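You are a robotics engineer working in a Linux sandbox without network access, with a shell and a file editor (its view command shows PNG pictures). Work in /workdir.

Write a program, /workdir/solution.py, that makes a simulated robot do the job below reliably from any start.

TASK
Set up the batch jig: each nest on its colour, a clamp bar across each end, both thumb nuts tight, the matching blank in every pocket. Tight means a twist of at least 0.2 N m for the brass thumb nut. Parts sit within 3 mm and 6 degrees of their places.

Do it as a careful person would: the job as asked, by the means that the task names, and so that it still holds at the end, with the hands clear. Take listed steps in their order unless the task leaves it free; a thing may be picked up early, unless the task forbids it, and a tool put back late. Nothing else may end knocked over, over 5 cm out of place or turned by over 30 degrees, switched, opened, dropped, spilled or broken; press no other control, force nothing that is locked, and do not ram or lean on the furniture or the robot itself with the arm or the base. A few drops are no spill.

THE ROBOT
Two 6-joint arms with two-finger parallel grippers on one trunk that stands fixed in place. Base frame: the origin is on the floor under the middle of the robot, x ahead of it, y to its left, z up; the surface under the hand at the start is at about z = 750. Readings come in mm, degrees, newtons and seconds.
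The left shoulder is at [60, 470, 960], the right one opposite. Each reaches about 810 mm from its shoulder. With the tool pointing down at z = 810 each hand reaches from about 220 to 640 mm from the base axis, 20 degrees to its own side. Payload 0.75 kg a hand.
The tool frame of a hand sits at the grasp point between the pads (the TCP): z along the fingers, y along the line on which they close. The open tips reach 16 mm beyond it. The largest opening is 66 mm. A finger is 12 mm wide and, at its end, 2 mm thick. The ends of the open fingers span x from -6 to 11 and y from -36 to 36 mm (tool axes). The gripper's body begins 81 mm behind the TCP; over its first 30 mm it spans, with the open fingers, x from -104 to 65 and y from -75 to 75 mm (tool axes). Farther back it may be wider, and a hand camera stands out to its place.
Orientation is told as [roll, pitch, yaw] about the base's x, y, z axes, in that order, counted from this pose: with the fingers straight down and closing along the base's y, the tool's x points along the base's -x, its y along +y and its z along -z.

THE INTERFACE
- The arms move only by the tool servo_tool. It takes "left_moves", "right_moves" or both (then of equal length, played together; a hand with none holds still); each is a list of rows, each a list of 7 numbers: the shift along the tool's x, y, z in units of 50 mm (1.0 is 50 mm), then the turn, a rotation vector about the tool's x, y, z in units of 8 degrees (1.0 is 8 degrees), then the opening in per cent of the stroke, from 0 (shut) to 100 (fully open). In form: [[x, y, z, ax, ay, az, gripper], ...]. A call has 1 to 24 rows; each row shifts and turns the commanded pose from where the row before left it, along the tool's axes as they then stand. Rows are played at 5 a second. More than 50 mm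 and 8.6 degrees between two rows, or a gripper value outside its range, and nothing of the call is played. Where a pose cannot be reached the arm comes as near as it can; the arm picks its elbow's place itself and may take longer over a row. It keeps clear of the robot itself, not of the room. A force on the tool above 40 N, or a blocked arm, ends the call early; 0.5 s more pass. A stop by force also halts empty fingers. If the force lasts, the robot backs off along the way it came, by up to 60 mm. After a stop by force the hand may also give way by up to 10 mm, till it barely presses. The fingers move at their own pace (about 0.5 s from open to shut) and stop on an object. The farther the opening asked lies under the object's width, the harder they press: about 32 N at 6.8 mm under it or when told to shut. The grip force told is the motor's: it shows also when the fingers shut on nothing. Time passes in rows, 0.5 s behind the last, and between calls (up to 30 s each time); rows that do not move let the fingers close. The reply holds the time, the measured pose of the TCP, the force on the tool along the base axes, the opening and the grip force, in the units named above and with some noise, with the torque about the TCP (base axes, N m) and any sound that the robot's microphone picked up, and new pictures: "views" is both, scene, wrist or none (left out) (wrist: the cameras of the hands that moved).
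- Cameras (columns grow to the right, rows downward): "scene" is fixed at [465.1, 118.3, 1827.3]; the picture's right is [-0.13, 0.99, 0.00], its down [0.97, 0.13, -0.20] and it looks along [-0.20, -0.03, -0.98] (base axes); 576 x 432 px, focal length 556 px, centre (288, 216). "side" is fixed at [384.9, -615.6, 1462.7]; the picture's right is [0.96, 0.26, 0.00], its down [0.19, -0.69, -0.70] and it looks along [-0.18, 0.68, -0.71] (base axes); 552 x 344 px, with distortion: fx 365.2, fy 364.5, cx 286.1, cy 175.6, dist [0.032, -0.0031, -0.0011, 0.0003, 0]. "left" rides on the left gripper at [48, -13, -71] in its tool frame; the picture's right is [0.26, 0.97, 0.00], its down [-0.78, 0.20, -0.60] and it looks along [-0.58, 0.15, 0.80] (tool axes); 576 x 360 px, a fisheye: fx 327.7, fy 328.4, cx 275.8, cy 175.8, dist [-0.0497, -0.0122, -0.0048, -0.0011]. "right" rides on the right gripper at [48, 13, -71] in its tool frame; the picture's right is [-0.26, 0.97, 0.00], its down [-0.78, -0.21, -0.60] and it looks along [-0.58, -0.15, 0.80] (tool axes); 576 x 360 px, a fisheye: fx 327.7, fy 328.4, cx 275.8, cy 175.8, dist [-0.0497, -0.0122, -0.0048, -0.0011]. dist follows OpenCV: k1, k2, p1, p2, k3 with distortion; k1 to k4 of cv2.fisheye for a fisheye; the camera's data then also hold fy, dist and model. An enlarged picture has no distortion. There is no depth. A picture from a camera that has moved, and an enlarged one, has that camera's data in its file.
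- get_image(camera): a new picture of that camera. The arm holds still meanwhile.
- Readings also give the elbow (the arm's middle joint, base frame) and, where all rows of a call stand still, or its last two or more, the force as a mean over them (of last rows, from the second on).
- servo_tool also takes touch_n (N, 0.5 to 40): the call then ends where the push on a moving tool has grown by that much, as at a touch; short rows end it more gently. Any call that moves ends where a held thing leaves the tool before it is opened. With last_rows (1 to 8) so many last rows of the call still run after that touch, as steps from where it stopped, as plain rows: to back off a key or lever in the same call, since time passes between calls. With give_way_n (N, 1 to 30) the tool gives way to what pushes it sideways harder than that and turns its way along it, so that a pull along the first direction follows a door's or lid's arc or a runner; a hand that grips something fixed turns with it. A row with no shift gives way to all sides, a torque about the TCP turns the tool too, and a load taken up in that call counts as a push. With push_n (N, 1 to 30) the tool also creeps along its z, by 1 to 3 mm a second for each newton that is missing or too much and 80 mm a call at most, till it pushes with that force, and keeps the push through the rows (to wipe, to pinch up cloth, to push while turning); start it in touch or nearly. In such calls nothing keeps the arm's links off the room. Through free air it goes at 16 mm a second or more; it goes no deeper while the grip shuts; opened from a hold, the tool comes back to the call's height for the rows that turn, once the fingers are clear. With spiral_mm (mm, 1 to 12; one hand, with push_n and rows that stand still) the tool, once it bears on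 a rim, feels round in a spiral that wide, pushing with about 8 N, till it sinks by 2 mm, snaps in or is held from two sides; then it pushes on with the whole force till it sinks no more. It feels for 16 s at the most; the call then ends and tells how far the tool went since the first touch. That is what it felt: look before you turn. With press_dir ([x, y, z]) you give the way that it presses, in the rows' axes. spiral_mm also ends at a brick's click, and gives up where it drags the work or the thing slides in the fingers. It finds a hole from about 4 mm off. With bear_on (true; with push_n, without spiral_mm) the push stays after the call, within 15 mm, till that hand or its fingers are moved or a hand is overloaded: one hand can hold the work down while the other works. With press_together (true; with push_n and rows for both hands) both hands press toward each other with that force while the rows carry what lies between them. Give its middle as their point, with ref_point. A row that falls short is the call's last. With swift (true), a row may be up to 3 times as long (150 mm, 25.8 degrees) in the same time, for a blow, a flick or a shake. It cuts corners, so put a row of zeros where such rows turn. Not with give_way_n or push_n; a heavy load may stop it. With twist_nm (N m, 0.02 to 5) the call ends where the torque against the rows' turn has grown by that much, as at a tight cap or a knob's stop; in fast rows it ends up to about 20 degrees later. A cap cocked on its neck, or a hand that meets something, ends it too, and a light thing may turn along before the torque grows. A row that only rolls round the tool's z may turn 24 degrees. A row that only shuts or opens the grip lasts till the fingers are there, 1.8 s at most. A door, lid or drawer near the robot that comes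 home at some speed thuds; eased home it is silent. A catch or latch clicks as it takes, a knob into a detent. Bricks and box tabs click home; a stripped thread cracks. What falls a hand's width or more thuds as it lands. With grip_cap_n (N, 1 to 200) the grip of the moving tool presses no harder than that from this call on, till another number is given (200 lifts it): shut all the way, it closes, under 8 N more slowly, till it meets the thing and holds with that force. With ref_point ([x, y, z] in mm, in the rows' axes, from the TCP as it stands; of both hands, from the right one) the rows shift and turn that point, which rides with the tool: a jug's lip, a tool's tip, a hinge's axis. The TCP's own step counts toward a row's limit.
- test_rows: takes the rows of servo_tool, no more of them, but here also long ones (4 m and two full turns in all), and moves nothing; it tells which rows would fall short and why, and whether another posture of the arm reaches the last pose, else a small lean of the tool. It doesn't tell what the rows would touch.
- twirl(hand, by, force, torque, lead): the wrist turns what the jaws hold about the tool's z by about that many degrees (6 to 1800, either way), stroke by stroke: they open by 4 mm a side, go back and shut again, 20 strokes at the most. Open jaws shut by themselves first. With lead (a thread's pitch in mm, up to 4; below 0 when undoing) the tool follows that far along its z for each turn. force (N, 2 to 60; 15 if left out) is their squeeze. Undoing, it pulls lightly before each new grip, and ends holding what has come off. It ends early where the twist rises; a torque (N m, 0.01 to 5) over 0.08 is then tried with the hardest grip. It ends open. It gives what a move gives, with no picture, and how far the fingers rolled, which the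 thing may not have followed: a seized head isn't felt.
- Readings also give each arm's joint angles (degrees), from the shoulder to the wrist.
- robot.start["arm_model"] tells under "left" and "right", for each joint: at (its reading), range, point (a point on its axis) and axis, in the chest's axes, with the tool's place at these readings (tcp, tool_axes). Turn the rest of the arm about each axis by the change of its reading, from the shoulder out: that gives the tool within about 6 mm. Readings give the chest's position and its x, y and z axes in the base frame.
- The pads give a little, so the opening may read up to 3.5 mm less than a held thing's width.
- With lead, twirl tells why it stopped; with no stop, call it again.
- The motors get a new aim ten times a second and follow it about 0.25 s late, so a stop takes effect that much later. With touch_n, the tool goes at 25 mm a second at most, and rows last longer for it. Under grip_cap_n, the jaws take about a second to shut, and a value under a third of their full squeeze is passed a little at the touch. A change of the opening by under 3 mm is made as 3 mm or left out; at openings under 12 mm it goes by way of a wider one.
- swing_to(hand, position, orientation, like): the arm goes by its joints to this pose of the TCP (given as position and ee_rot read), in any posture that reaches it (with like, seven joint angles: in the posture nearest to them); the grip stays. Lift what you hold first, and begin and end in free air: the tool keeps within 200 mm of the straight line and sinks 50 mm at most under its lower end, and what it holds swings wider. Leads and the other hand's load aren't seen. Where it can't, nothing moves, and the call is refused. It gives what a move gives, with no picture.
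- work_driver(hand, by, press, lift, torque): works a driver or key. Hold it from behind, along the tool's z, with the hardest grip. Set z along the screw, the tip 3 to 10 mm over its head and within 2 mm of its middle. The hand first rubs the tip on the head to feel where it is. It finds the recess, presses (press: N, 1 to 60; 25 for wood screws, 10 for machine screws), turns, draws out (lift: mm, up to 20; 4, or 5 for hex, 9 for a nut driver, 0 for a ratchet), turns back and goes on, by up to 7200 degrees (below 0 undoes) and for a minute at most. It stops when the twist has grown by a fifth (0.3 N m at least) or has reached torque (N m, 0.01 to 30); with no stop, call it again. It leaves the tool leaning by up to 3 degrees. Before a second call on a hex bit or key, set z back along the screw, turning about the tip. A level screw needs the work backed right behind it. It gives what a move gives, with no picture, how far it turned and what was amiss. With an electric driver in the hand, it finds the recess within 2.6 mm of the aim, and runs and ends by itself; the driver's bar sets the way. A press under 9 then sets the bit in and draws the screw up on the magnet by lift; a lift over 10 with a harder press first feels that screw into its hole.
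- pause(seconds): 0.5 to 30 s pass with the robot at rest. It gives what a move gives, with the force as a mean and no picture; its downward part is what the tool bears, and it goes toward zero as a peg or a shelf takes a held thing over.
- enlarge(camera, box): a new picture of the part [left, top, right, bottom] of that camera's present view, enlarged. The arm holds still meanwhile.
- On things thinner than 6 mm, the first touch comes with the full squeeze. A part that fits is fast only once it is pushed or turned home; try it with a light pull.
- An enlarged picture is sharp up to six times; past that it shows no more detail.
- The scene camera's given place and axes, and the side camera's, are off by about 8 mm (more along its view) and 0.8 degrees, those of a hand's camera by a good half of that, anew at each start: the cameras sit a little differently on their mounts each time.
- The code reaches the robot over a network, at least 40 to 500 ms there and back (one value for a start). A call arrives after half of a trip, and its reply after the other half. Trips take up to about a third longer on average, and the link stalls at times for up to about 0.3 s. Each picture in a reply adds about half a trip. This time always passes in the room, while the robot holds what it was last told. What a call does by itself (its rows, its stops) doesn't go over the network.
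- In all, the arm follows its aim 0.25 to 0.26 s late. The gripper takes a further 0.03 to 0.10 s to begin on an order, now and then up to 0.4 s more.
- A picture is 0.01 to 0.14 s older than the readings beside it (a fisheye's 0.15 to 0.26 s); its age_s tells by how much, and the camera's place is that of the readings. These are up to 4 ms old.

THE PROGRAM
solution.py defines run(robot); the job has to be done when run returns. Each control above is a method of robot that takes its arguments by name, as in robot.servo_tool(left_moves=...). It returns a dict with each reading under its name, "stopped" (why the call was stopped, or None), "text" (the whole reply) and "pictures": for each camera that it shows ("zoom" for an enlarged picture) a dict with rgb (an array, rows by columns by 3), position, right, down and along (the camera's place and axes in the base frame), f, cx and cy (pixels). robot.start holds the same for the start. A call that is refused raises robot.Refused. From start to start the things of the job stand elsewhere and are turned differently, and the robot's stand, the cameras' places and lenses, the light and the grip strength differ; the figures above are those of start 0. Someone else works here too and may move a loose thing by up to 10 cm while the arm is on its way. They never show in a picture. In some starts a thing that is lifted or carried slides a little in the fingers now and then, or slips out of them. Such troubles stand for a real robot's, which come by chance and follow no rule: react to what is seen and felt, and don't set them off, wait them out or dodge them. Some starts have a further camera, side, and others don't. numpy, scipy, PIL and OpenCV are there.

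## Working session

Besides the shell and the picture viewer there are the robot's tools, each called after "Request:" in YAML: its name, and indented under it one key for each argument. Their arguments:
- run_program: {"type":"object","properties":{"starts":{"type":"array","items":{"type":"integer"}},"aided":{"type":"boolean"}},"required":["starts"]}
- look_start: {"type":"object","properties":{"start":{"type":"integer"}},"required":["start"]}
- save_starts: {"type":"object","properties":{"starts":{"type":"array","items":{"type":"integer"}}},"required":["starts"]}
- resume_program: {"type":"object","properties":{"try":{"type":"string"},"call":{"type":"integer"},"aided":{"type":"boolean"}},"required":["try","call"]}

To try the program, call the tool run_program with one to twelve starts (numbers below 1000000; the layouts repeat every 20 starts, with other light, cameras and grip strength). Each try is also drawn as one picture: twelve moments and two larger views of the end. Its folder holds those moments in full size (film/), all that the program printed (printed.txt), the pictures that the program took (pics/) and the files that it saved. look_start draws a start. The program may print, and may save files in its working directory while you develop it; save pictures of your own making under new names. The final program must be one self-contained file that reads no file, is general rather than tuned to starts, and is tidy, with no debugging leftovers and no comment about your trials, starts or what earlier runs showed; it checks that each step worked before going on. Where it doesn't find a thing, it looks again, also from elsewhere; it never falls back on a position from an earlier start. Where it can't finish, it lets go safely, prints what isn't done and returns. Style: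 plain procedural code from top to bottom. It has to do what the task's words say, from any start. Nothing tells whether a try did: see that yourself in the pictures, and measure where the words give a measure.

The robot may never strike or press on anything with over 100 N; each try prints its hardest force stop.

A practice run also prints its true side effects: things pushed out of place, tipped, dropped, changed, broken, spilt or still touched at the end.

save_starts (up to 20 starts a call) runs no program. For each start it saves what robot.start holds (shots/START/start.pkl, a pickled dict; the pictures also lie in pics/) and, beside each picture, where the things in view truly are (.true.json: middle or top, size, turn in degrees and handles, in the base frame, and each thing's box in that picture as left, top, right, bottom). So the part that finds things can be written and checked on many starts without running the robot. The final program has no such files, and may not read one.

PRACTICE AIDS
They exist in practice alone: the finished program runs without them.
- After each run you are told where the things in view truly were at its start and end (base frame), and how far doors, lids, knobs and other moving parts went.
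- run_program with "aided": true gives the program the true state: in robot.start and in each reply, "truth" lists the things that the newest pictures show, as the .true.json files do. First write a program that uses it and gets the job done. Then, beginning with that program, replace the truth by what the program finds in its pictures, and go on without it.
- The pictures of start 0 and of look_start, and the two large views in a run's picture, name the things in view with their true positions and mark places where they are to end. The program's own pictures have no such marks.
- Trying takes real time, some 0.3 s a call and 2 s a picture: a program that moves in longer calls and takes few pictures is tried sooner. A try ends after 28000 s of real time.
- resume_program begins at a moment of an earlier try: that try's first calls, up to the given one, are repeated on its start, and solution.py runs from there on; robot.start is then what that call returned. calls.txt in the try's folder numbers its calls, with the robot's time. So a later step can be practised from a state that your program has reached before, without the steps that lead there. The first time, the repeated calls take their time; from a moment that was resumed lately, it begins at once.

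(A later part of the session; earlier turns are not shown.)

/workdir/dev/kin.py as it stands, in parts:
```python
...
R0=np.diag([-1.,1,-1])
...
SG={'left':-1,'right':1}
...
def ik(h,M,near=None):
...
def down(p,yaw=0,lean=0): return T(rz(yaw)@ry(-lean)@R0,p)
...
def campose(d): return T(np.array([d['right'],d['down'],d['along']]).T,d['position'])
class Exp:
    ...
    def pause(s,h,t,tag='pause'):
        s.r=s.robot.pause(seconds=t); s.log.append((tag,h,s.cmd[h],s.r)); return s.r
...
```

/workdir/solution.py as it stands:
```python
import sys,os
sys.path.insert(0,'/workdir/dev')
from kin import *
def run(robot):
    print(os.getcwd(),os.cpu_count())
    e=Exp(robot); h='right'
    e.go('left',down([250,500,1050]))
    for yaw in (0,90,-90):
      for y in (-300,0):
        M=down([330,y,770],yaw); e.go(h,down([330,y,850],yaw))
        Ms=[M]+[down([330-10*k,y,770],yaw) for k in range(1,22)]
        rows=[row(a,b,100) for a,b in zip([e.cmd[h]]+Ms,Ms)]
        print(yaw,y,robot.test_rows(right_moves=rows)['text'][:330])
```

```bash
cd /workdir; cat dev/vis0.py; cat tools/common.py; cat tools/mont.py; cat tools/layouts.py; cat shots/0/pics/000_scene.true.json | head -c 5000
```

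```text
from kin import *
from scipy.ndimage import map_coordinates
def project(d,P):
    x,y,z=P[...,0],P[...,1],P[...,2]
    if d.get('model')=='fisheye':
        r=np.hypot(x,y); t=np.arctan2(r,z); k=d['dist']; t2=t*t
        s=t*(1+t2*(k[0]+t2*(k[1]+t2*(k[2]+t2*k[3]))))/np.maximum(r,1e-9); a,b=x*s,y*s
    else: a,b=x/np.maximum(z,1e-3),y/np.maximum(z,1e-3)
    return np.stack([d['f']*a+d['cx'],d.get('fy',d['f'])*b+d['cy']],-1)
def ap(M,P): return P@M[:3,:3].T+M[:3,3]
def poly(V,z,step=3,gap=1.5):
    P=[];N=[]
    for a,b in zip(V,np.roll(V,-1,0)):
        l=np.linalg.norm(b-a); 
        if l<2*gap+.5: continue
        t=np.linspace(gap,l-gap,max(1,int(l/step)))[:,None]; d=(b-a)/l
        P.append(a+t*d); N.append(np.tile([d[1],-d[0]],(len(t),1)))
    P=np.vstack(P);N=np.vstack(N)
    return np.c_[P,np.full(len(P),z)],np.c_[N,np.zeros(len(N))]
def jig_edges(a=110.5,b=8.6,c=68,d=11.8,pitch=45):
    V=np.array([[a,-b],[a,b],[c,b],[c,d],[-c,d],[-c,b],[-a,b],[-a,-b],[-c,-b],[-c,-d],[c,-d],[c,-b]],float)
    E=[poly(V+[0,v],12) for v in (-pitch,0,pitch)]
    return np.vstack([e[0] for e in E]),np.vstack([e[1] for e in E])
def twist(x,c):
    R=Rot.from_rotvec(x[3:]).as_matrix(); return T(R,x[:3]+c-R@c)
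def fit_jig(d,M,P,N,ranges=(14,14,9,9,6,4,3,2.5,2.5),ret=False):
    img=cv2.GaussianBlur(d['rgb'].astype(np.float32),(0,0),0.7); H,W=img.shape[:2]
    k=np.round(P[:,1]/45).astype(int)+1
    ch=np.array([0,2,1])[k]
    D=np.eye(3)[ch]*1.5-.5
    for rng in ranges:
        X=ap(M,P); q=project(d,X); Tn=np.cross([0,0,1.],N)@M[:3,:3].T
        t=project(d,X+.2*Tn)-q; t/=np.linalg.norm(t,axis=1)[:,None]; n=np.c_[t[:,1],-t[:,0]]
        n*=np.sign(((project(d,X+.2*N@M[:3,:3].T)-q)*n).sum(1))[:,None]
        s=np.arange(-rng-1,rng+1.01,.5); Q=q[:,None]+s[None,:,None]*n[:,None]
        ok=(Q.min(1)>1).all(1)&(Q[...,0].max(1)<W-2)&(Q[...,1].max(1)<H-2)&(X[:,2]>10)
        I=sum(cv2.remap(img,*(Q+o*t[:,None]).astype(np.float32).transpose(2,0,1),cv2.INTER_LINEAR) for o in (-1,0,1))/3
        lum=I@np.float32([.3,.59,.11])
        C=(I*D[:,None]).sum(2)/ (I.max(2)+30)
        g=C[:,:-2]-C[:,2:]; g2=lum[:,2:]-lum[:,:-2]
        gs=np.clip(g,0,None)*(g2>0)
        j=np.clip(gs.argmax(1),1,g.shape[1]-2); i=np.arange(len(j)); ok&=gs[i,j]>.02
        if rng<4:
            j=np.clip((g2*(gs>.3*gs.max(1)[:,None])).argmax(1),1,g.shape[1]-2); g=g2
        a,b,c=g[i,j-1],g[i,j],g[i,j+1]; r=s[j+1]+.25*np.clip((a-c)/np.minimum(a-2*b+c,-1e-6),-1,1)
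        c0=X[ok].mean(0)
        J=np.stack([((project(d,ap(twist(e*h,c0),X))-q)*n).sum(1)/h for e,h in zip(np.eye(6),[.01]*3+[1e-4]*3)],1)
        x=np.zeros(6); w=ok*1.
        for sc in (rng,rng/2,rng/4,rng/5,rng/5):
            w=ok/(1+((r-J@x)/sc)**2)**2
            A=J.T@(J*w[:,None])+np.diag([1e-2]*3+[200]*3)*rng**2/10; x=np.linalg.solve(A,J.T@(w*r))
        M=twist(x,c0)@M
    res=r-J@x; good=ok&(np.abs(res)<1)
    if ret: return M,good,res,q,n
    return M,good.sum(),res[good].std()
import json, numpy as np, cv2, pickle
from PIL import Image
from scipy.spatial.transform import Rotation as Rot
def loadpic(f):
    d=json.load(open(f[:-4]+'.json')); d['rgb']=np.array(Image.open(f).convert('RGB'))
    for k in ('position','right','down','along'): d[k]=np.array(d[k],float)
    return d
def proj(d,P):
    P=np.asarray(P,float)-d['position']; x,y,z=P@d['right'],P@d['down'],P@d['along']
    if d.get('model')=='fisheye':
        r=np.hypot(x,y); t=np.arctan2(r,z); k=d['dist']; t2=t*t
        s=t*(1+t2*(k[0]+t2*(k[1]+t2*(k[2]+t2*k[3]))))/np.maximum(r,1e-9); a,b=x*s,y*s
    else: a,b=x/z,y/z
    return np.stack([d['f']*a+d['cx'],d.get('fy',d['f'])*b+d['cy']],-1)
def rectify(d,c,z,size,res,yaw=0):
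    u=(np.arange(int(size[0]/res))+.5)*res-size[0]/2; v=(np.arange(int(size[1]/res))+.5)*res-size[1]/2
    U,V=np.meshgrid(u,-v); a=np.radians(yaw)
    P=np.stack([c[0]+U*np.cos(a)-V*np.sin(a),c[1]+U*np.sin(a)+V*np.cos(a),U*0+z],-1)
    q=proj(d,P).astype(np.float32)
    return cv2.remap(d['rgb'],q[...,0],q[...,1],cv2.INTER_CUBIC)
import sys, numpy as np
from PIL import Image, ImageDraw
# mont.py out cols scale files...
out,cols,sc=sys.argv[1],int(sys.argv[2]),float(sys.argv[3]); fs=sys.argv[4:]
ims=[Image.open(f).convert('RGB') for f in fs]
ims=[i.resize((int(i.width*sc),int(i.height*sc)),Image.LANCZOS) for i in ims]
w=max(i.width for i in ims); h=max(i.height for i in ims)
M=Image.new('RGB',(w*cols,h*((len(ims)+cols-1)//cols)))
for k,(i,f) in enumerate(zip(ims,fs)):
    ImageDraw.Draw(i).text((3,3),f.split('/')[-1],fill=(255,255,0)); M.paste(i,(w*(k%cols),h*(k//cols)))
M.save(out)
import json,glob,pickle,numpy as np
for i in range(20):
    T={}
    for f in glob.glob(f'shots/{i}/pics/*.true.json'):
        for t in json.load(open(f))['things']:
            T[(t['name'],tuple(t['centre']))]=t
    s=pickle.load(open(f'shots/{i}/start.pkl','rb'))
    print('==',i,len(T),list(s['pictures']), 'scene',s['pictures']['scene']['position'],s['pictures']['scene']['f'],s['pictures']['scene']['rgb'].shape, s['pictures']['scene'].get('model'), 'L',s['left_position'],'R',s['right_position'], s['chest position'])
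    by={}
    for (n,c),t in T.items(): by.setdefault(n,[]).append(t)
    print('  '+'; '.join(n.split()[-1][:3]+('' if 'nest' not in n else n[0])+' '+' '.join('(%d,%d,%d|%d)'%(*t['centre'],t['yaw']) if 'jig' in n else '(%d,%d|%d)'%(*t['centre'][:2],t['yaw']) for t in v) for n,v in sorted(by.items())))
    print('  ',{tuple(v[0]['size']) for v in by.values()} if i<3 else '')
{"time_s": 0.0, "things": [{"name": "jig plate", "centre": [440.0, 190.0, 771.0], "size": [226.0, 156.0, 42.0], "yaw": -90.0, "tilt": 0, "foot_top_z": [750.0, 792.0], "box": [255, 272, 378, 365]}, {"name": "red nest", "centre": [387.0, 433.0, 755.0], "size": [196.0, 41.0, 10.0], "yaw": 2.0, "tilt": 0, "foot_top_z": [750.0, 760.0], "box": [433, 257, 460, 362]}, {"name": "brass seal", "centre": [340.0, 32.0, 762.0], "size": [27.0, 27.0, 24.0], "yaw": 48.0, "tilt": 0, "foot_top_z": [750.0, 774.0], "box": [238, 250, 252, 265]}, {"name": "brass seal", "centre": [305.0, -242.0, 762.0], "size": [27.0, 27.0, 24.0], "yaw": -84.0, "tilt": 0, "foot_top_z": [750.0, 774.0]}, {"name": "brass seal", "centre": [451.0, -235.0, 762.0], "size": [27.0, 27.0, 24.0], "yaw": 89.0, "tilt": 0, "foot_top_z": [750.0, 774.0], "box": [90, 289, 108, 304]}, {"name": "blue nest", "centre": [427.0, 521.0, 755.0], "size": [196.0, 41.0, 10.0], "yaw": -4.0, "tilt": 0, "foot_top_z": [750.0, 760.0], "box": [473, 283, 509, 390]}, {"name": "aluminium cube", "centre": [340.0, -122.0, 762.0], "size": [24.0, 24.0, 24.0], "yaw": -159.0, "tilt": 0, "foot_top_z": [750.0, 774.0], "box": [159, 239, 176, 255]}, {"name": "aluminium cube", "centre": [355.0, -295.0, 762.0], "size": [24.0, 24.0, 24.0], "yaw": -92.0, "tilt": 0, "foot_top_z": [750.0, 774.0], "box": [69, 236, 88, 251]}, {"name": "aluminium cube", "centre": [315.0, -173.0, 762.0], "size":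 [24.0, 24.0, 24.0], "yaw": 86.0, "tilt": 0, "foot_top_z": [750.0, 774.0], "box": [135, 224, 152, 240]}, {"name": "green nest", "centre": [404.0, 363.0, 755.0], "size": [196.0, 41.0, 10.0], "yaw": -3.0, "tilt": 0, "foot_top_z": [750.0, 760.0], "box": [392, 271, 427, 367]}, {"name": "copper hexagon", "centre": [394.0, 3.0, 762.0], "size": [29.0, 25.0, 24.0], "yaw": -178.0, "tilt": 0, "foot_top_z": [750.0, 774.0], "box": [219, 276, 234, 291]}, {"name": "copper hexagon", "centre": [343.0, -38.0, 762.0], "size": [29.0, 25.0, 24.0], "yaw": -83.0, "tilt": 0, "foot_top_z": [750.0, 774.0], "box": [201, 247, 217, 262]}, {"name": "copper hexagon", "centre": [444.0, 14.0, 762.0], "size": [29.0, 25.0, 24.0], "yaw": 176.0, "tilt": 0, "foot_top_z": [750.0, 774.0], "box": [221, 302, 236, 317]}, {"name": "clamp bar", "centre": [467.0, -120.0, 755.0], "size": [118.0, 18.0, 10.0], "yaw": 15.0, "tilt": 0, "foot_top_z": [750.0, 760.0], "box": [150, 282, 165, 345]}, {"name": "clamp bar", "centre": [453.0, -179.0, 755.0], "size": [118.0, 18.0, 10.0], "yaw": 6.0, "tilt": 0, "foot_top_z": [750.0, 760.0], "box": [121, 271, 137, 333]}, {"name": "brass thumb nut", "centre": [325.0, 114.0, 760.0], "size": [26.0, 26.0, 21.0], "yaw": -112.0, "tilt": 0, "foot_top_z": [750.0, 771.0], "box": [281, 248, 294, 262]}]}
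```

View /workdir/start0/pics/000_scene.png

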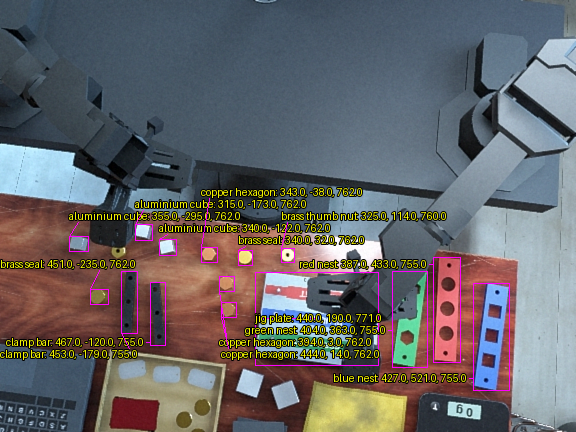

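```bash
cd /workdir; python tools/layouts.py; ls runs/012_start7/pics | head -80; ls runs/006_start20/pics runs/007_start20/pics runs/019_start12/pics | head -60
```

```text
== 0 16 ['scene', 'right', 'left', 'side'] scene [ 465.1  118.3 1827.3] 556.1 (432, 576, 3) None L [404.5, 221.4, 983.2] R [275.1, -88.9, 1063.1] [0.1, -0.0, 960.0]
  cub (340,-122|-159) (355,-295|-92) (315,-173|86); nesb (427,521|-4); sea (340,32|48) (305,-242|-84) (451,-235|89); nut (325,114|-112); bar (467,-120|15) (453,-179|6); hex (394,3|-178) (343,-38|-83) (444,14|176); nesg (404,363|-3); pla (440,190,771|-90); nesr (387,433|2)
   {(26.0, 26.0, 21.0), (27.0, 27.0, 24.0), (24.0, 24.0, 24.0), (118.0, 18.0, 10.0), (29.0, 25.0, 24.0), (196.0, 41.0, 10.0), (226.0, 156.0, 42.0)}
== 1 16 ['scene', 'right', 'left', 'side'] scene [ 553.2   54.  1828.8] 590.7 (432, 576, 3) None L [260.9, 125.6, 1087.8] R [328.7, -128.6, 996.2] [-0.1, -0.1, 959.9]
  cub (325,119|9) (315,-95|129) (411,-31|81); nesb (388,463|-1); sea (327,-40|34) (499,-139|53) (345,-177|103); nut (289,-144|-163); bar (466,-194|7) (463,-295|44); hex (312,254|-27) (408,-111|160) (361,-264|65); nesg (420,312|0); pla (440,140,771|-90); nesr (409,384|8)
   {(26.0, 26.0, 21.0), (27.0, 27.0, 24.0), (24.0, 24.0, 24.0), (118.0, 18.0, 10.0), (29.0, 25.0, 24.0), (196.0, 41.0, 10.0), (226.0, 156.0, 42.0)}
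== 2 16 ['scene', 'right', 'left', 'side'] scene [ 718.4  411.1 2110. ] 564.0 (432, 576, 3) None L [366.2, 201.5, 986.4] R [325.8, -134.9, 1010.9] [-0.1, -0.0, 960.0]
  cub (429,-42|129) (480,-251|135) (363,211|-178); nesb (468,509|-6); sea (356,162|-42) (415,-126|-73) (485,-41|176); nut (380,67|-103); bar (519,-119|-2) (472,-182|-8); hex (531,-43|94) (500,14|37) (526,-277|96); nesg (458,349|2); pla (490,190,771|-90); nesr (472,430|7)
   {(26.0, 26.0, 21.0), (27.0, 27.0, 24.0), (24.0, 24.0, 24.0), (118.0, 18.0, 10.0), (29.0, 25.0, 24.0), (196.0, 41.0, 10.0), (226.0, 156.0, 42.0)}
== 3 16 ['scene', 'right', 'left', 'side'] scene [  22.4  -18.4 1833.7] 593.5 (432, 576, 3) None L [364.8, 268.8, 1045.3] R [344.3, -75.1, 1033.7] [0.1, -0.1, 960.1]
  cub (255,25|-152) (285,-30|8) (356,-148|127); nesb (356,519|1); sea (452,48|-84) (317,39|-61) (364,-21|85); nut (272,-74|172); bar (407,-95|-9) (350,-293|-108); hex (289,-309|9) (285,-149|-129) (416,-24|-177); nesg (266,182|-94); pla (390,190,771|-90); nesr (375,406|-7)
   
== 4 16 ['scene', 'right', 'left', 'side'] scene [ -61.8  -47.1 1782.9] 573.0 (432, 576, 3) None L [274.1, 93.9, 1074.2] R [377.9, -176.9, 1001.3] [-0.0, -0.0, 959.9]
  cub (267,-157|114) (260,-359|-161) (269,-82|37); nesb (362,415|9); sea (266,188|-175) (436,-61|-156) (395,-283|0); nut (321,-262|-126); bar (386,-174|-103) (346,-417|-177); hex (317,-163|-21) (274,48|-92) (452,-211|100); nesg (367,243|1); pla (390,90,771|-90); nesr (345,332|1)
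   
== 5 16 ['scene', 'right', 'left', 'side'] scene [ 476.2  -86.2 1889.2] 563.4 (432, 576, 3) None L [369.3, 196.5, 1029.0] R [379.4, -173.2, 960.3] [0.1, 0.0, 959.9]
  cub (415,-17|-13) (439,-274|-36) (413,57|-11); nesb (502,377|176); sea (546,-190|145) (415,142|-108) (467,-175|37); nut (414,-174|-156); bar (526,-332|-5) (465,-388|-179); hex (583,-486|24) (399,-95|166) (494,-246|-3); nesg (511,209|-1); pla (540,40,771|-90); nesr (528,290|1)
   
== 6 16 ['scene', 'right', 'left', 'side'] scene [ 843.1   45.  2165.7] 593.5 (432, 576, 3) None L [283.0, 60.4, 1041.8] R [357.6, -216.8, 1067.9] [0.2, 0.0, 959.9]
  cub (410,-113|-178) (361,-89|17) (556,-12|-40); nesb (444,431|2); sea (418,-68|-79) (385,-340|84) (561,-76|-124); nut (356,-192|-21); bar (418,-255|-10) (550,-397|-122); hex (443,-178|-109) (492,-118|67) (523,-183|-118); nesg (457,237|1); pla (469,116,771|2); nesr (455,335|-7)
   
== 7 16 ['scene', 'right', 'left', 'side'] scene [ 631.1 -135.5 1823.4] 556.0 (432, 576, 3) None L [351.8, -4.6, 957.6] R [330.3, -323.0, 1060.9] [-0.0, -0.1, 960.0]
  cub (421,-405|-172) (309,-355|6) (377,-213|43); nesb (387,390|5); sea (391,-125|21) (513,-435|-25) (452,-219|-88); nut (314,-258|-172); bar (461,-286|-9) (460,-349|18); hex (314,-164|-22) (327,-63|-151) (367,-408|76); nesg (423,217|1); pla (440,40,771|-90); nesr (419,315|4)
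   
== 8 16 ['scene', 'right', 'left', 'side'] scene [ 602.6  206.9 1813.9] 499.9 (432, 576, 3) None L [307.0, 176.9, 1087.0] R [334.0, -111.0, 1008.8] [0.2, -0.1, 959.8]
  cub (485,-252|113) (369,70|1) (552,-281|164); nesb (463,516|5); sea (521,36|147) (412,-6|-131) (541,-68|159); nut (394,-70|-2); bar (515,-158|1) (498,-199|5); hex (460,-83|-6) (376,152|47) (413,-321|-143); nesg (470,362|0); pla (490,190,771|-90); nesr (445,436|5)
   
== 9 16 ['scene', 'right', 'left', 'side'] scene [ 607.4  268.3 1793.2] 469.5 (432, 576, 3) None L [348.4, 231.8, 1059.8] R [341.0, -88.8, 981.4] [-0.0, 0.1, 959.9]
  cub (383,-24|39) (373,48|-163) (460,-23|-59); nesb (473,460|1); sea (396,-156|-164) (360,127|-50) (396,-362|155); nut (492,-77|-45); bar (516,-194|3) (502,-307|-50); hex (512,-145|100) (343,-93|-139) (441,-101|-10); nesg (476,316|-1); pla (490,140,771|-90); nesr (477,380|3)
   
== 10 16 ['scene', 'right', 'left', 'side'] scene [ 658.1  624.4 1442.9] 511.3 (432, 576, 3) None L [366.4, 200.6, 1031.9] R [337.9, -98.3, 1041.2] [0.0, 0.0, 960.0]
  cub (354,-91|-163) (407,-126|-118) (321,-166|-111); nesb (362,393|1); sea (258,137|-145) (418,-67|53) (439,-179|-86); nut (309,-88|-85); bar (416,-239|-3) (325,-412|-73); hex (308,-269|-85) (264,78|90) (261,6|-139); nesg (362,266|6); pla (390,90,771|-90); nesr (370,333|0)
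   
== 11 16 ['scene', 'right', 'left', 'side'] scene [ 722.3 -156.9 1798.9] 572.2 (432, 576, 3) None L [268.9, 106.2, 1074.2] R [380.8, -264.6, 1025.4] [-0.1, -0.1, 959.9]
  cub (451,-220|-165) (439,-166|-179) (513,-175|-41); nesb (465,367|-8); sea (541,-222|-95) (379,36|173) (386,-337|-70); nut (370,-77|70); bar (505,-274|4) (486,-351|12); hex (458,-105|4) (359,-210|-26) (451,-410|-40); nesg (445,207|-172); pla (490,40,771|-90); nesr (452,291|0)
   
== 12 16 ['scene', 'right', 'left', 'side'] scene [  15.1   63.2 1823.3] 593.5 (432, 576, 3) None L [368.5, 196.5, 998.3] R [331.4, -120.6, 1012.4] [0.1, 0.1, 959.9]
  cub (391,-22|-9) (345,-36|109) (224,-50|-29); nesb (320,447|4); sea (206,-155|-154) (392,-138|-176) (227,-257|129); nut (293,-127|175); bar (358,-184|3) (355,-249|150); hex (299,-76|-84) (292,-7|-66) (378,-87|149); nesg (320,312|0); pla (313,148,771|-88); nesr (320,375|-2)
   
== 13 16 ['scene', 'right', 'left', 'side'] scene [ 513.5 -306.9 1779.1] 421.0 (432, 576, 3) None L [331.3, 124.0, 1025.0] R [260.3, -125.5, 1085.4] [0.0, -0.1, 959.9]
  cub (324,-222|94) (495,-112|-103) (507,-352|45); nesb (426,408|-8); sea (318,192|24) (329,-121|106) (310,20|130); nut (482,-189|84); bar (457,-242|3) (378,-387|-82); hex (389,-104|-128) (321,-35|-159) (388,-165|125); nesg (442,251|2); pla (440,90,771|-90); nesr (405,323|0)
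   
== 14 16 ['scene', 'right', 'left', 'side'] scene [ 115.2  152.8 1860.4] 570.9 (432, 576, 3) None L [363.2, 207.1, 1045.1] R [394.0, -134.2, 960.2] [0.0, -0.1, 960.0]
  cub (386,-262|-56) (213,104|-40) (235,34|-155); nesb (322,523|-2); sea (228,231|-12) (254,-27|107) (306,40|171); nut (332,-229|87); bar (327,-91|106) (222,-247|-76); hex (382,-160|-1) (225,-83|17) (391,-10|33); nesg (301,363|0); pla (340,190,771|-90); nesr (311,439|-2)
   
== 15 16 ['scene', 'right', 'left', 'side'] scene [ 630.3   30.2 1805.9] 529.1 (432, 576, 3) None L [427.4, 297.1, 996.7] R [347.2, -56.9, 1024.7] [-0.1, 0.0, 960.1]
  cub (365,106|31) (371,-53|62) (399,-170|74); nesb (460,510|-2); sea (436,-51|-84) (485,-26|119) (542,-19|47); nut (373,184|112); bar (509,-119|1) (513,-176|0); hex (430,-235|25) (381,16|18) (513,-293|-69); nesg (499,342|1); pla (490,190,771|-90); nesr (469,444|2)
   
== 16 16 ['scene', 'right', 'left', 'side'] scene [ 669.6  -32.4 1815.4] 567.4 (432, 576, 3) None L [300.0, 189.0, 1089.4] R [340.6, -88.0, 996.3] [-0.0, -0.0, 959.9]
  cub (312,-54|134) (309,206|-32) (369,-213|135); nesb (427,513|-3); sea (389,-10|-2) (372,-75|-53) (323,139|24); nut (294,-143|178); bar (473,-97|-110) (510,-288|-102); hex (508,1|-165) (294,-1|136) (444,27|110); nesg (438,343|2); pla (440,190,771|-90); nesr (414,429|7)
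   
== 17 16 ['scene', 'right', 'left', 'side'] scene [  30.    40.5 1798.7] 593.5 (432, 576, 3) None L [340.7, 92.3, 986.0] R [391.7, -363.9, 1024.2] [-0.0, 0.1, 959.9]
  cub (291,-78|-28) (300,-359|-4) (452,-124|-35); nesb (380,366|1); sea (361,-95|108) (419,-183|104) (352,-219|81); nut (260,-274|-144); bar (414,-270|8) (310,-419|-14); hex (281,-216|117) (291,-152|96) (313,-298|104); nesg (365,167|-2); pla (363,38,771|-3); nesr (354,273|0)
   
== 18 16 ['scene', 'right', 'left', 'side'] scene [ 3.266e+02 -4.000e-01  1.842e+03] 505.9 (432, 576, 3) None L [276.7, 85.9, 1068.4] R [398.6, -215.7, 1011.9] [-0.1, -0.0, 959.9]
  cub (358,-347|104) (313,3|-139) (311,217|56); nesb (428,451|2); sea (373,-25|96) (300,-207|-108) (504,-54|169); nut (315,65|82); bar (466,-199|0) (361,-145|-10); hex (356,-83|-172) (334,-295|-167) (482,-127|-100); nesg (390,308|-1); pla (440,140,771|-90); nesr (421,378|-6)
   
== 19 16 ['scene', 'right', 'left', 'side'] scene [ 644.8 -103.7 1829.6] 554.8 (432, 576, 3) None L [334.6, 113.7, 1018.4] R [312.2, -165.5, 1049.5] [0.0, -0.0, 960.0]
  cub (347,72|130) (427,-199|-32) (364,-218|3); nesb (458,321|6); sea (362,-44|-93) (403,-365|-108) (499,-528|42); nut (375,-148|-62); bar (510,-347|-5) (512,-390|-4); hex (367,-438|172) (449,-272|-14) (541,-196|100); nesg (462,163|-1); pla (490,-10,771|-90); nesr (442,235|4)
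   
141_right.json
141_right.png
143_right.json
143_right.png
145_right.json
145_right.png
147_right.json
147_right.png
148_zoom.json
148_zoom.png
153_right.json
153_right.png
155_right.json
155_right.png
158_right.json
158_right.png
160_right.json
160_right.png
162_right.json
162_right.png
163_zoom.json
163_zoom.png
165_right.json
165_right.png
167_right.json
167_right.png
170_right.json
170_right.png
175_right.json
175_right.png
177_right.json
177_right.png
180_right.json
180_right.png
182_right.json
182_right.png
183_zoom.json
183_zoom.png
187_right.json
187_right.png
190_right.json
190_right.png
192_right.json
192_right.png
194_right.json
194_right.png
196_right.json
196_right.png
197_zoom.json
197_zoom.png
199_right.json
199_right.png
202_right.json
202_right.png
205_right.json
205_right.png
207_right.json
207_right.png
213_right.json
213_right.png
215_right.json
215_right.png
217_right.json
217_right.png
219_right.json
219_right.png
220_zoom.json
220_zoom.png
224_right.json
224_right.png
227_right.json
227_right.png
229_right.json
229_right.png
231_right.json
231_right.png
233_right.json
233_right.png
234_zoom.json
234_zoom.png
runs/006_start20/pics:
000_left.json
000_left.png
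000_right.json
000_right.png
000_scene.json
000_scene.png
000_side.json
000_side.png
003_left.json
003_left.png
004_left.json
004_left.png
005_left.json
005_left.png
007_left.json
007_left.png
008_left.json
008_left.png
009_left.json
009_left.png
010_left.json
010_left.png
011_left.json
011_left.png
012_left.json
012_left.png
013_left.json
013_left.png
014_left.json
014_left.png
015_left.json
015_left.png
016_left.json
016_left.png
017_left.json
017_left.png
018_left.json
018_left.png
019_left.json
019_left.png
021_left.json
021_left.png
022_left.json
022_left.png
023_left.json
023_left.png
024_left.json
024_left.png
025_left.json
025_left.png
026_left.json
026_left.png
027_left.json
027_left.png
028_left.json
028_left.png
029_left.json
029_left.png
030_left.json
```

```bash
cd /workdir; python - <<'E'
import pickle
for r in ('008','009','010','012'):
    L=pickle.load(open(f'runs/{r}_start7/log.pkl','rb'))
    print(r,[(i,t[0]) for i,t in enumerate(L) if t[3].get('pictures')])
E
ls runs/009_start7/pics/*.png | tr '\n' ' ' | sed 's#runs/009_start7/pics/##g'; cd runs/012_start7/pics; python ../../../tools/mont.py ../../../view/a.png 3 1 141_right.png 143_right.png 147_right.png 153_right.png 158_right.png 162_right.png 175_right.png 180_right.png 197_zoom.png
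```

```text
008 [(0, 'start'), (6, 'fing'), (7, 'zoom'), (10, 'fing'), (11, 'zoom'), (14, 'fing'), (15, 'zoom'), (18, 'fing'), (19, 'zoom'), (22, 'fing'), (23, 'zoom'), (27, 'touch'), (34, 'hover'), (36, 'down'), (38, 'gripped'), (40, 'lifted'), (44, 'over'), (45, 'pic'), (46, 'pic'), (48, 'lowered')]
009 [(0, 'start'), (5, 'hover blue'), (8, 'down blue'), (10, 'grip blue'), (12, 'held blue'), (13, 'zoom'), (16, 'over blue'), (18, 'over blue'), (20, 'over blue'), (22, 'lowered'), (24, 'open blue'), (26, 'left blue'), (30, 'hover red'), (33, 'down red'), (35, 'grip red'), (37, 'held red'), (38, 'zoom'), (41, 'over red'), (43, 'over red'), (45, 'over red'), (47, 'lowered'), (49, 'open red'), (51, 'left red'), (55, 'hover green'), (58, 'down green'), (60, 'grip green'), (62, 'held green'), (63, 'zoom'), (66, 'over green'), (68, 'over green'), (70, 'over green'), (72, 'lowered'), (74, 'open green'), (76, 'left green'), (81, 'hover bar'), (84, 'down bar'), (86, 'grip bar'), (88, 'held bar'), (89, 'zoom'), (92, 'over bar'), (94, 'over bar'), (96, 'over bar'), (98, 'lowered'), (100, 'open bar'), (102, 'left bar')]
010 [(4, 'hover nut'), (6, 'down nut'), (8, 'grip nut'), (10, 'held nut'), (11, 'zoom'), (14, 'over nut'), (16, 'over nut'), (18, 'over nut'), (20, 'lowered'), (21, 'zoom'), (23, 'spiral'), (24, 'twirl'), (25, 'twirl'), (26, 'twirl')]
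012 [(4, 'hover cube'), (6, 'down cube'), (8, 'grip cube'), (10, 'held cube'), (11, 'zoom'), (14, 'over cube'), (16, 'over cube'), (18, 'over cube'), (20, 'over cube'), (22, 'lowered cube'), (23, 'zoom'), (25, 'lowered cube'), (27, 'open cube'), (29, 'left cube'), (33, 'hover seal'), (35, 'down seal'), (37, 'grip seal'), (39, 'held seal'), (40, 'zoom'), (43, 'over seal'), (45, 'over seal'), (47, 'over seal'), (49, 'over seal'), (51, 'lowered seal'), (52, 'zoom'), (54, 'lowered seal'), (56, 'spiral'), (58, 'open seal'), (60, 'left seal'), (64, 'hover hex'), (66, 'down hex'), (68, 'grip hex'), (70, 'held hex'), (71, 'zoom'), (74, 'over hex'), (76, 'over hex'), (78, 'over hex'), (80, 'over hex'), (82, 'lowered hex'), (83, 'zoom'), (85, 'lowered hex'), (87, 'open hex'), (89, 'left hex')]
000_left.png 000_right.png 000_scene.png 000_side.png 006_left.png 010_left.png 012_left.png 014_left.png 015_zoom.png 021_left.png 023_left.png 025_left.png 028_left.png 030_left.png 032_left.png 039_left.png 043_left.png 045_left.png 047_left.png 048_zoom.png 054_left.png 056_left.png 058_left.png 061_left.png 063_left.png 065_left.png 072_left.png 076_left.png 078_left.png 080_left.png 081_zoom.png 086_left.png 089_left.png 091_left.png 094_left.png 096_left.png 098_left.png 106_right.png 110_right.png 112_right.png 114_right.png 115_zoom.png 120_right.png 122_right.png 125_right.png 127_right.png 130_right.png 132_right.png 
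```

View /workdir/view/a.png

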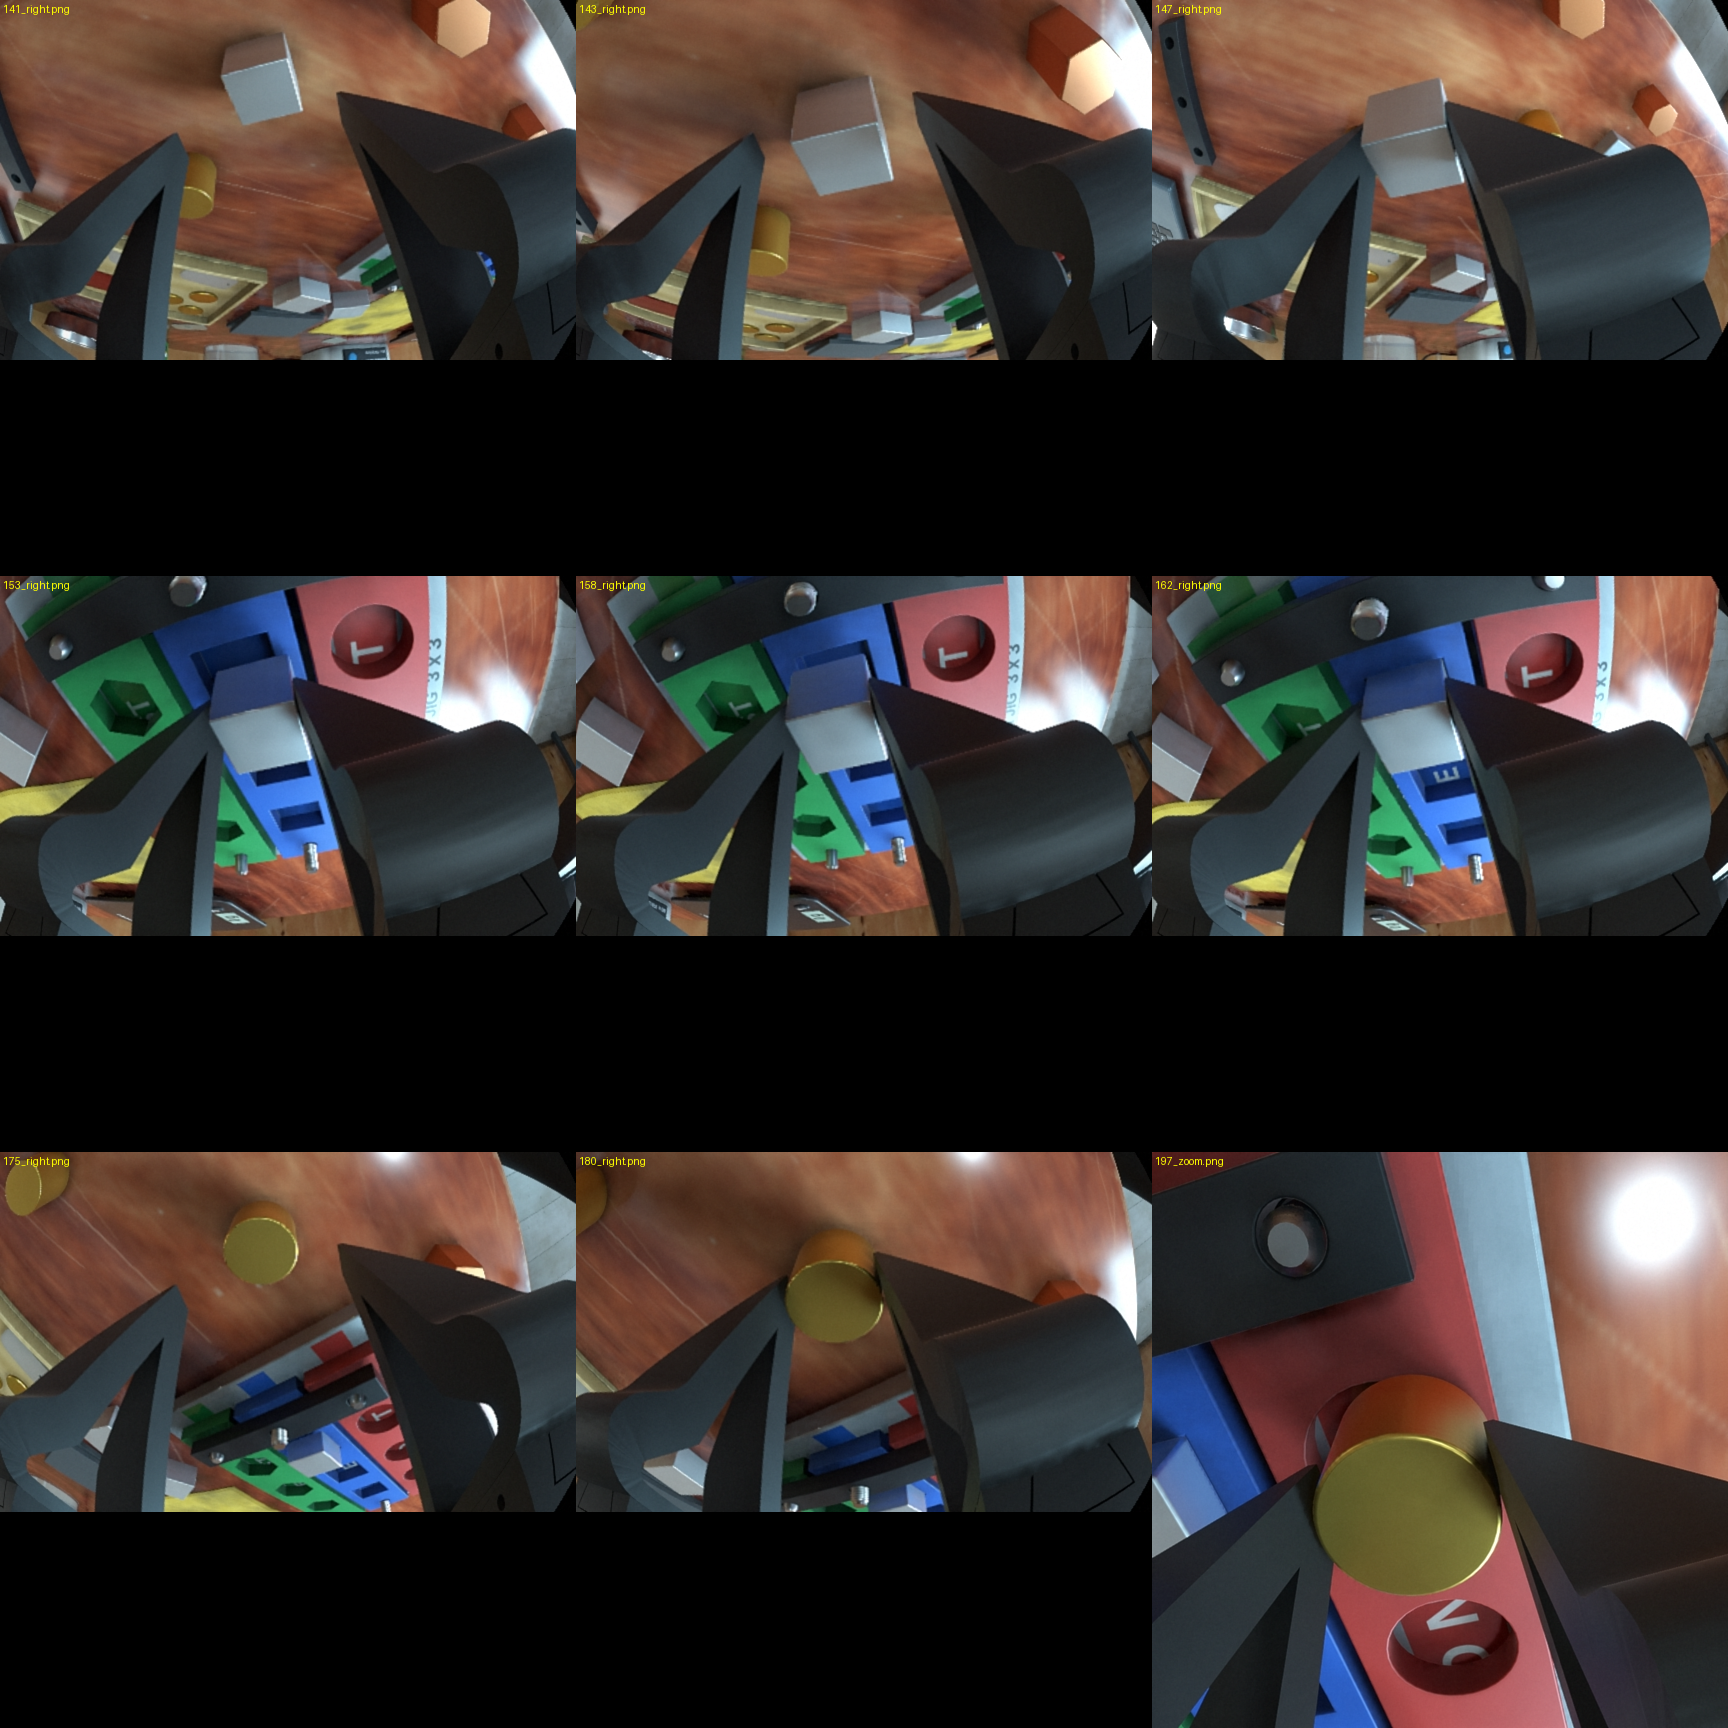

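```bash
cd /workdir; ls runs/008_start7/pics/*.png runs/010_start7/pics/*.png| tr '\n' ' ' | sed 's#runs/0.._start7/pics/##g'; python tools/mont.py view/a.png 3 1 runs/012_start7/pics/{148,163,183,220,234}_zoom.png $(ls runs/010_start7/pics/*zoom.png | tail -1)
```

```text
000_left.png 000_right.png 000_scene.png 000_side.png 007_left.png 008_zoom.png 012_left.png 013_zoom.png 016_left.png 017_zoom.png 021_left.png 022_zoom.png 025_left.png 027_zoom.png 032_left.png 041_left.png 043_left.png 046_left.png 048_left.png 053_left.png 054_side.png 055_scene.png 057_left.png 140_right.png 142_right.png 144_right.png 147_right.png 148_zoom.png 152_right.png 154_right.png 157_right.png 159_right.png 160_zoom.png 163_right.png 166_right.png 169_right.png 172_right.png 
```

View /workdir/view/a.png

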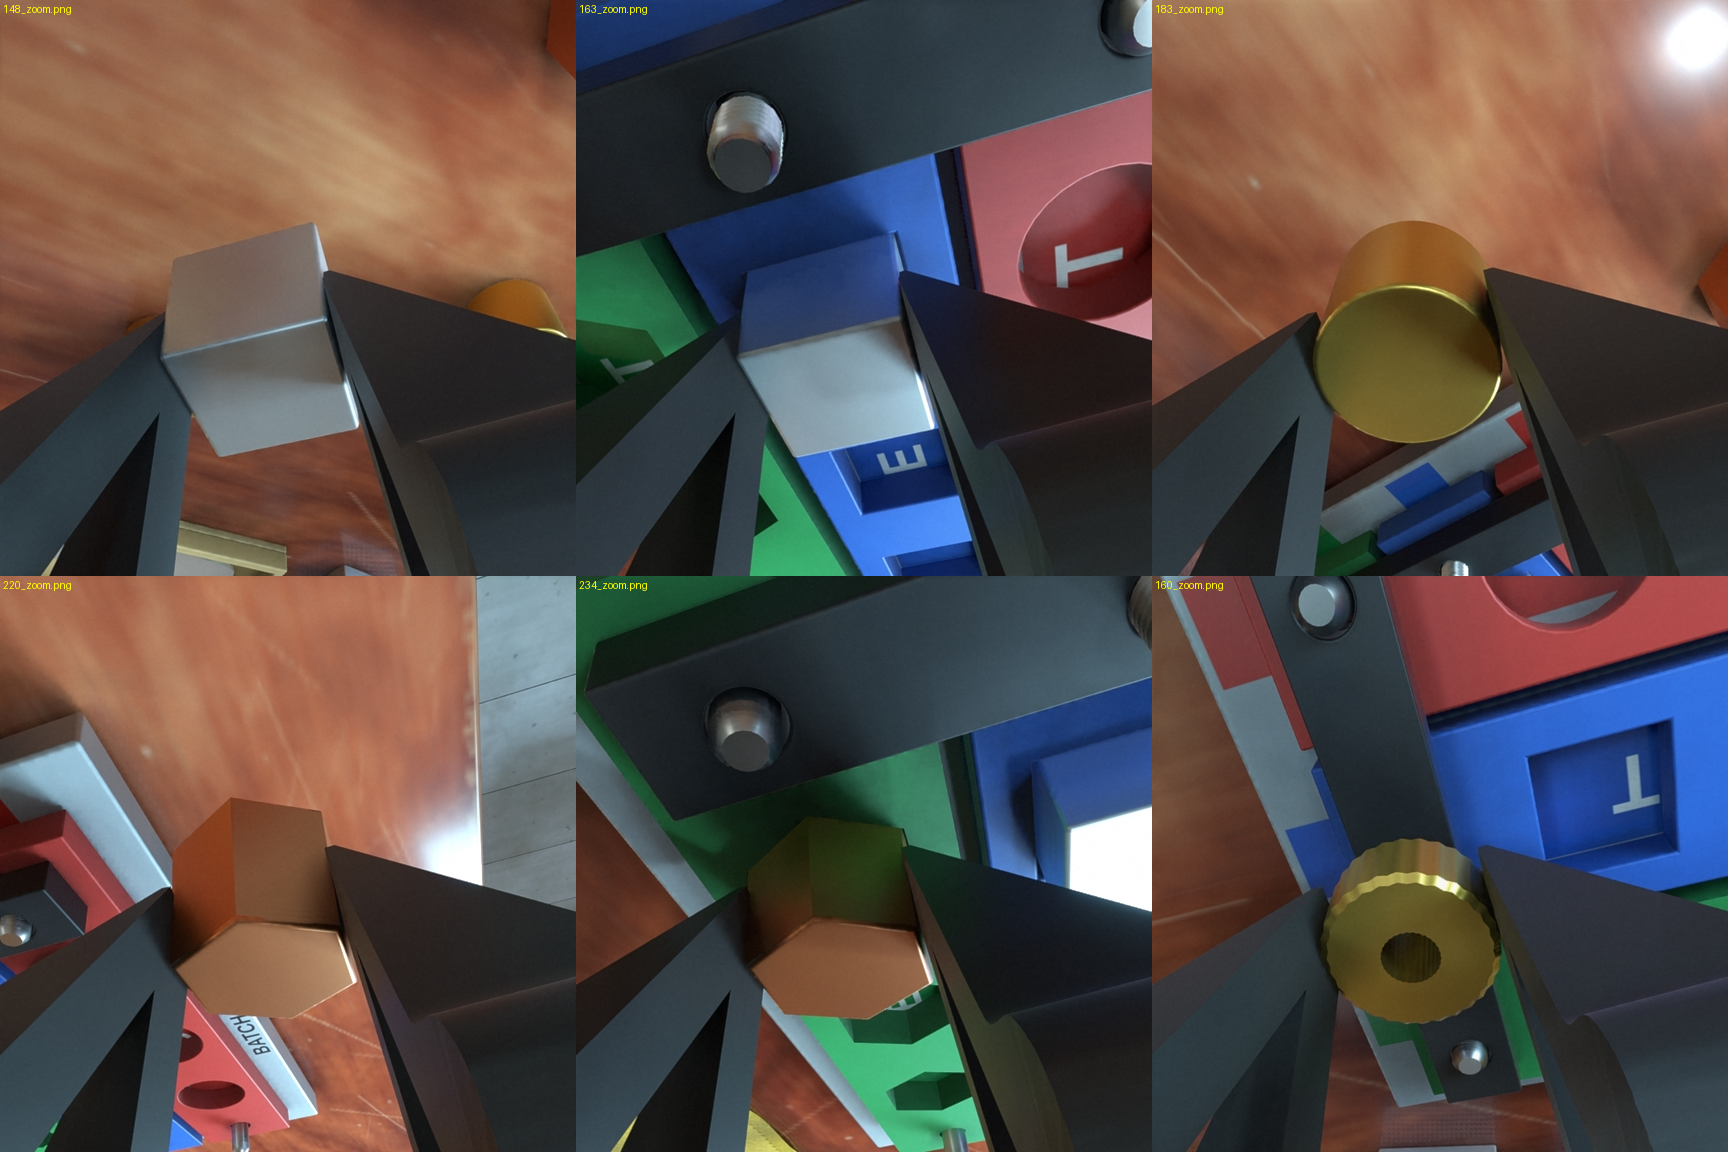

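```bash
cd /workdir; cat > dev/e16.py <<'E'
def run(robot):
    out={'start':robot.start}
    for h in SG:
        M=down([160,-580*SG[h],1060],-SG[h]*45)
        q=ik(h,M)
        r=robot.swing_to(hand=h,position=[float(v) for v in M[:3,3]],orientation=[float(v) for v in Rot.from_matrix(M[:3,:3]@R0).as_euler('xyz',degrees=True)],like=[float(v) for v in np.insert(q,2,0)])
    r=robot.get_image(camera='scene'); d=r['pictures']['scene']; out['scene']=r
    C=campose(d)
    G=np.array([[x,y,760.] for x in np.arange(170,700,10) for y in np.arange(-640,641,10)])
    X=(G-C[:3,3])@C[:3,:3]; u=X[:,:2]/X[:,2:]*d['f']+[d['cx'],d['cy']]
    H,W=d['rgb'].shape[:2]
    lo=np.maximum(u.min(0),0); hi=np.minimum(u.max(0),[W,H]); size=np.array([W,H])/3
    n=np.ceil((hi-lo)/size).astype(int); out['tiles']=[]
    for a in np.linspace(lo[0],hi[0]-size[0],n[0]):
        for b in np.linspace(lo[1],hi[1]-size[1],n[1]):
            if ((u>[a,b])&(u<[a,b]+size)).all(1).sum()<20: continue
            z=robot.enlarge(camera='scene',box=[float(v) for v in (a,b,a+size[0],b+size[1])]); out['tiles'].append(z['pictures']['zoom'])
    print(len(out['tiles']),robot.pause(seconds=.5)['clock'])
    pickle.dump(out,open('survey.pkl','wb'))
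E
cat dev/kin.py dev/e16.py > solution.py
```

```text
(no output)
```

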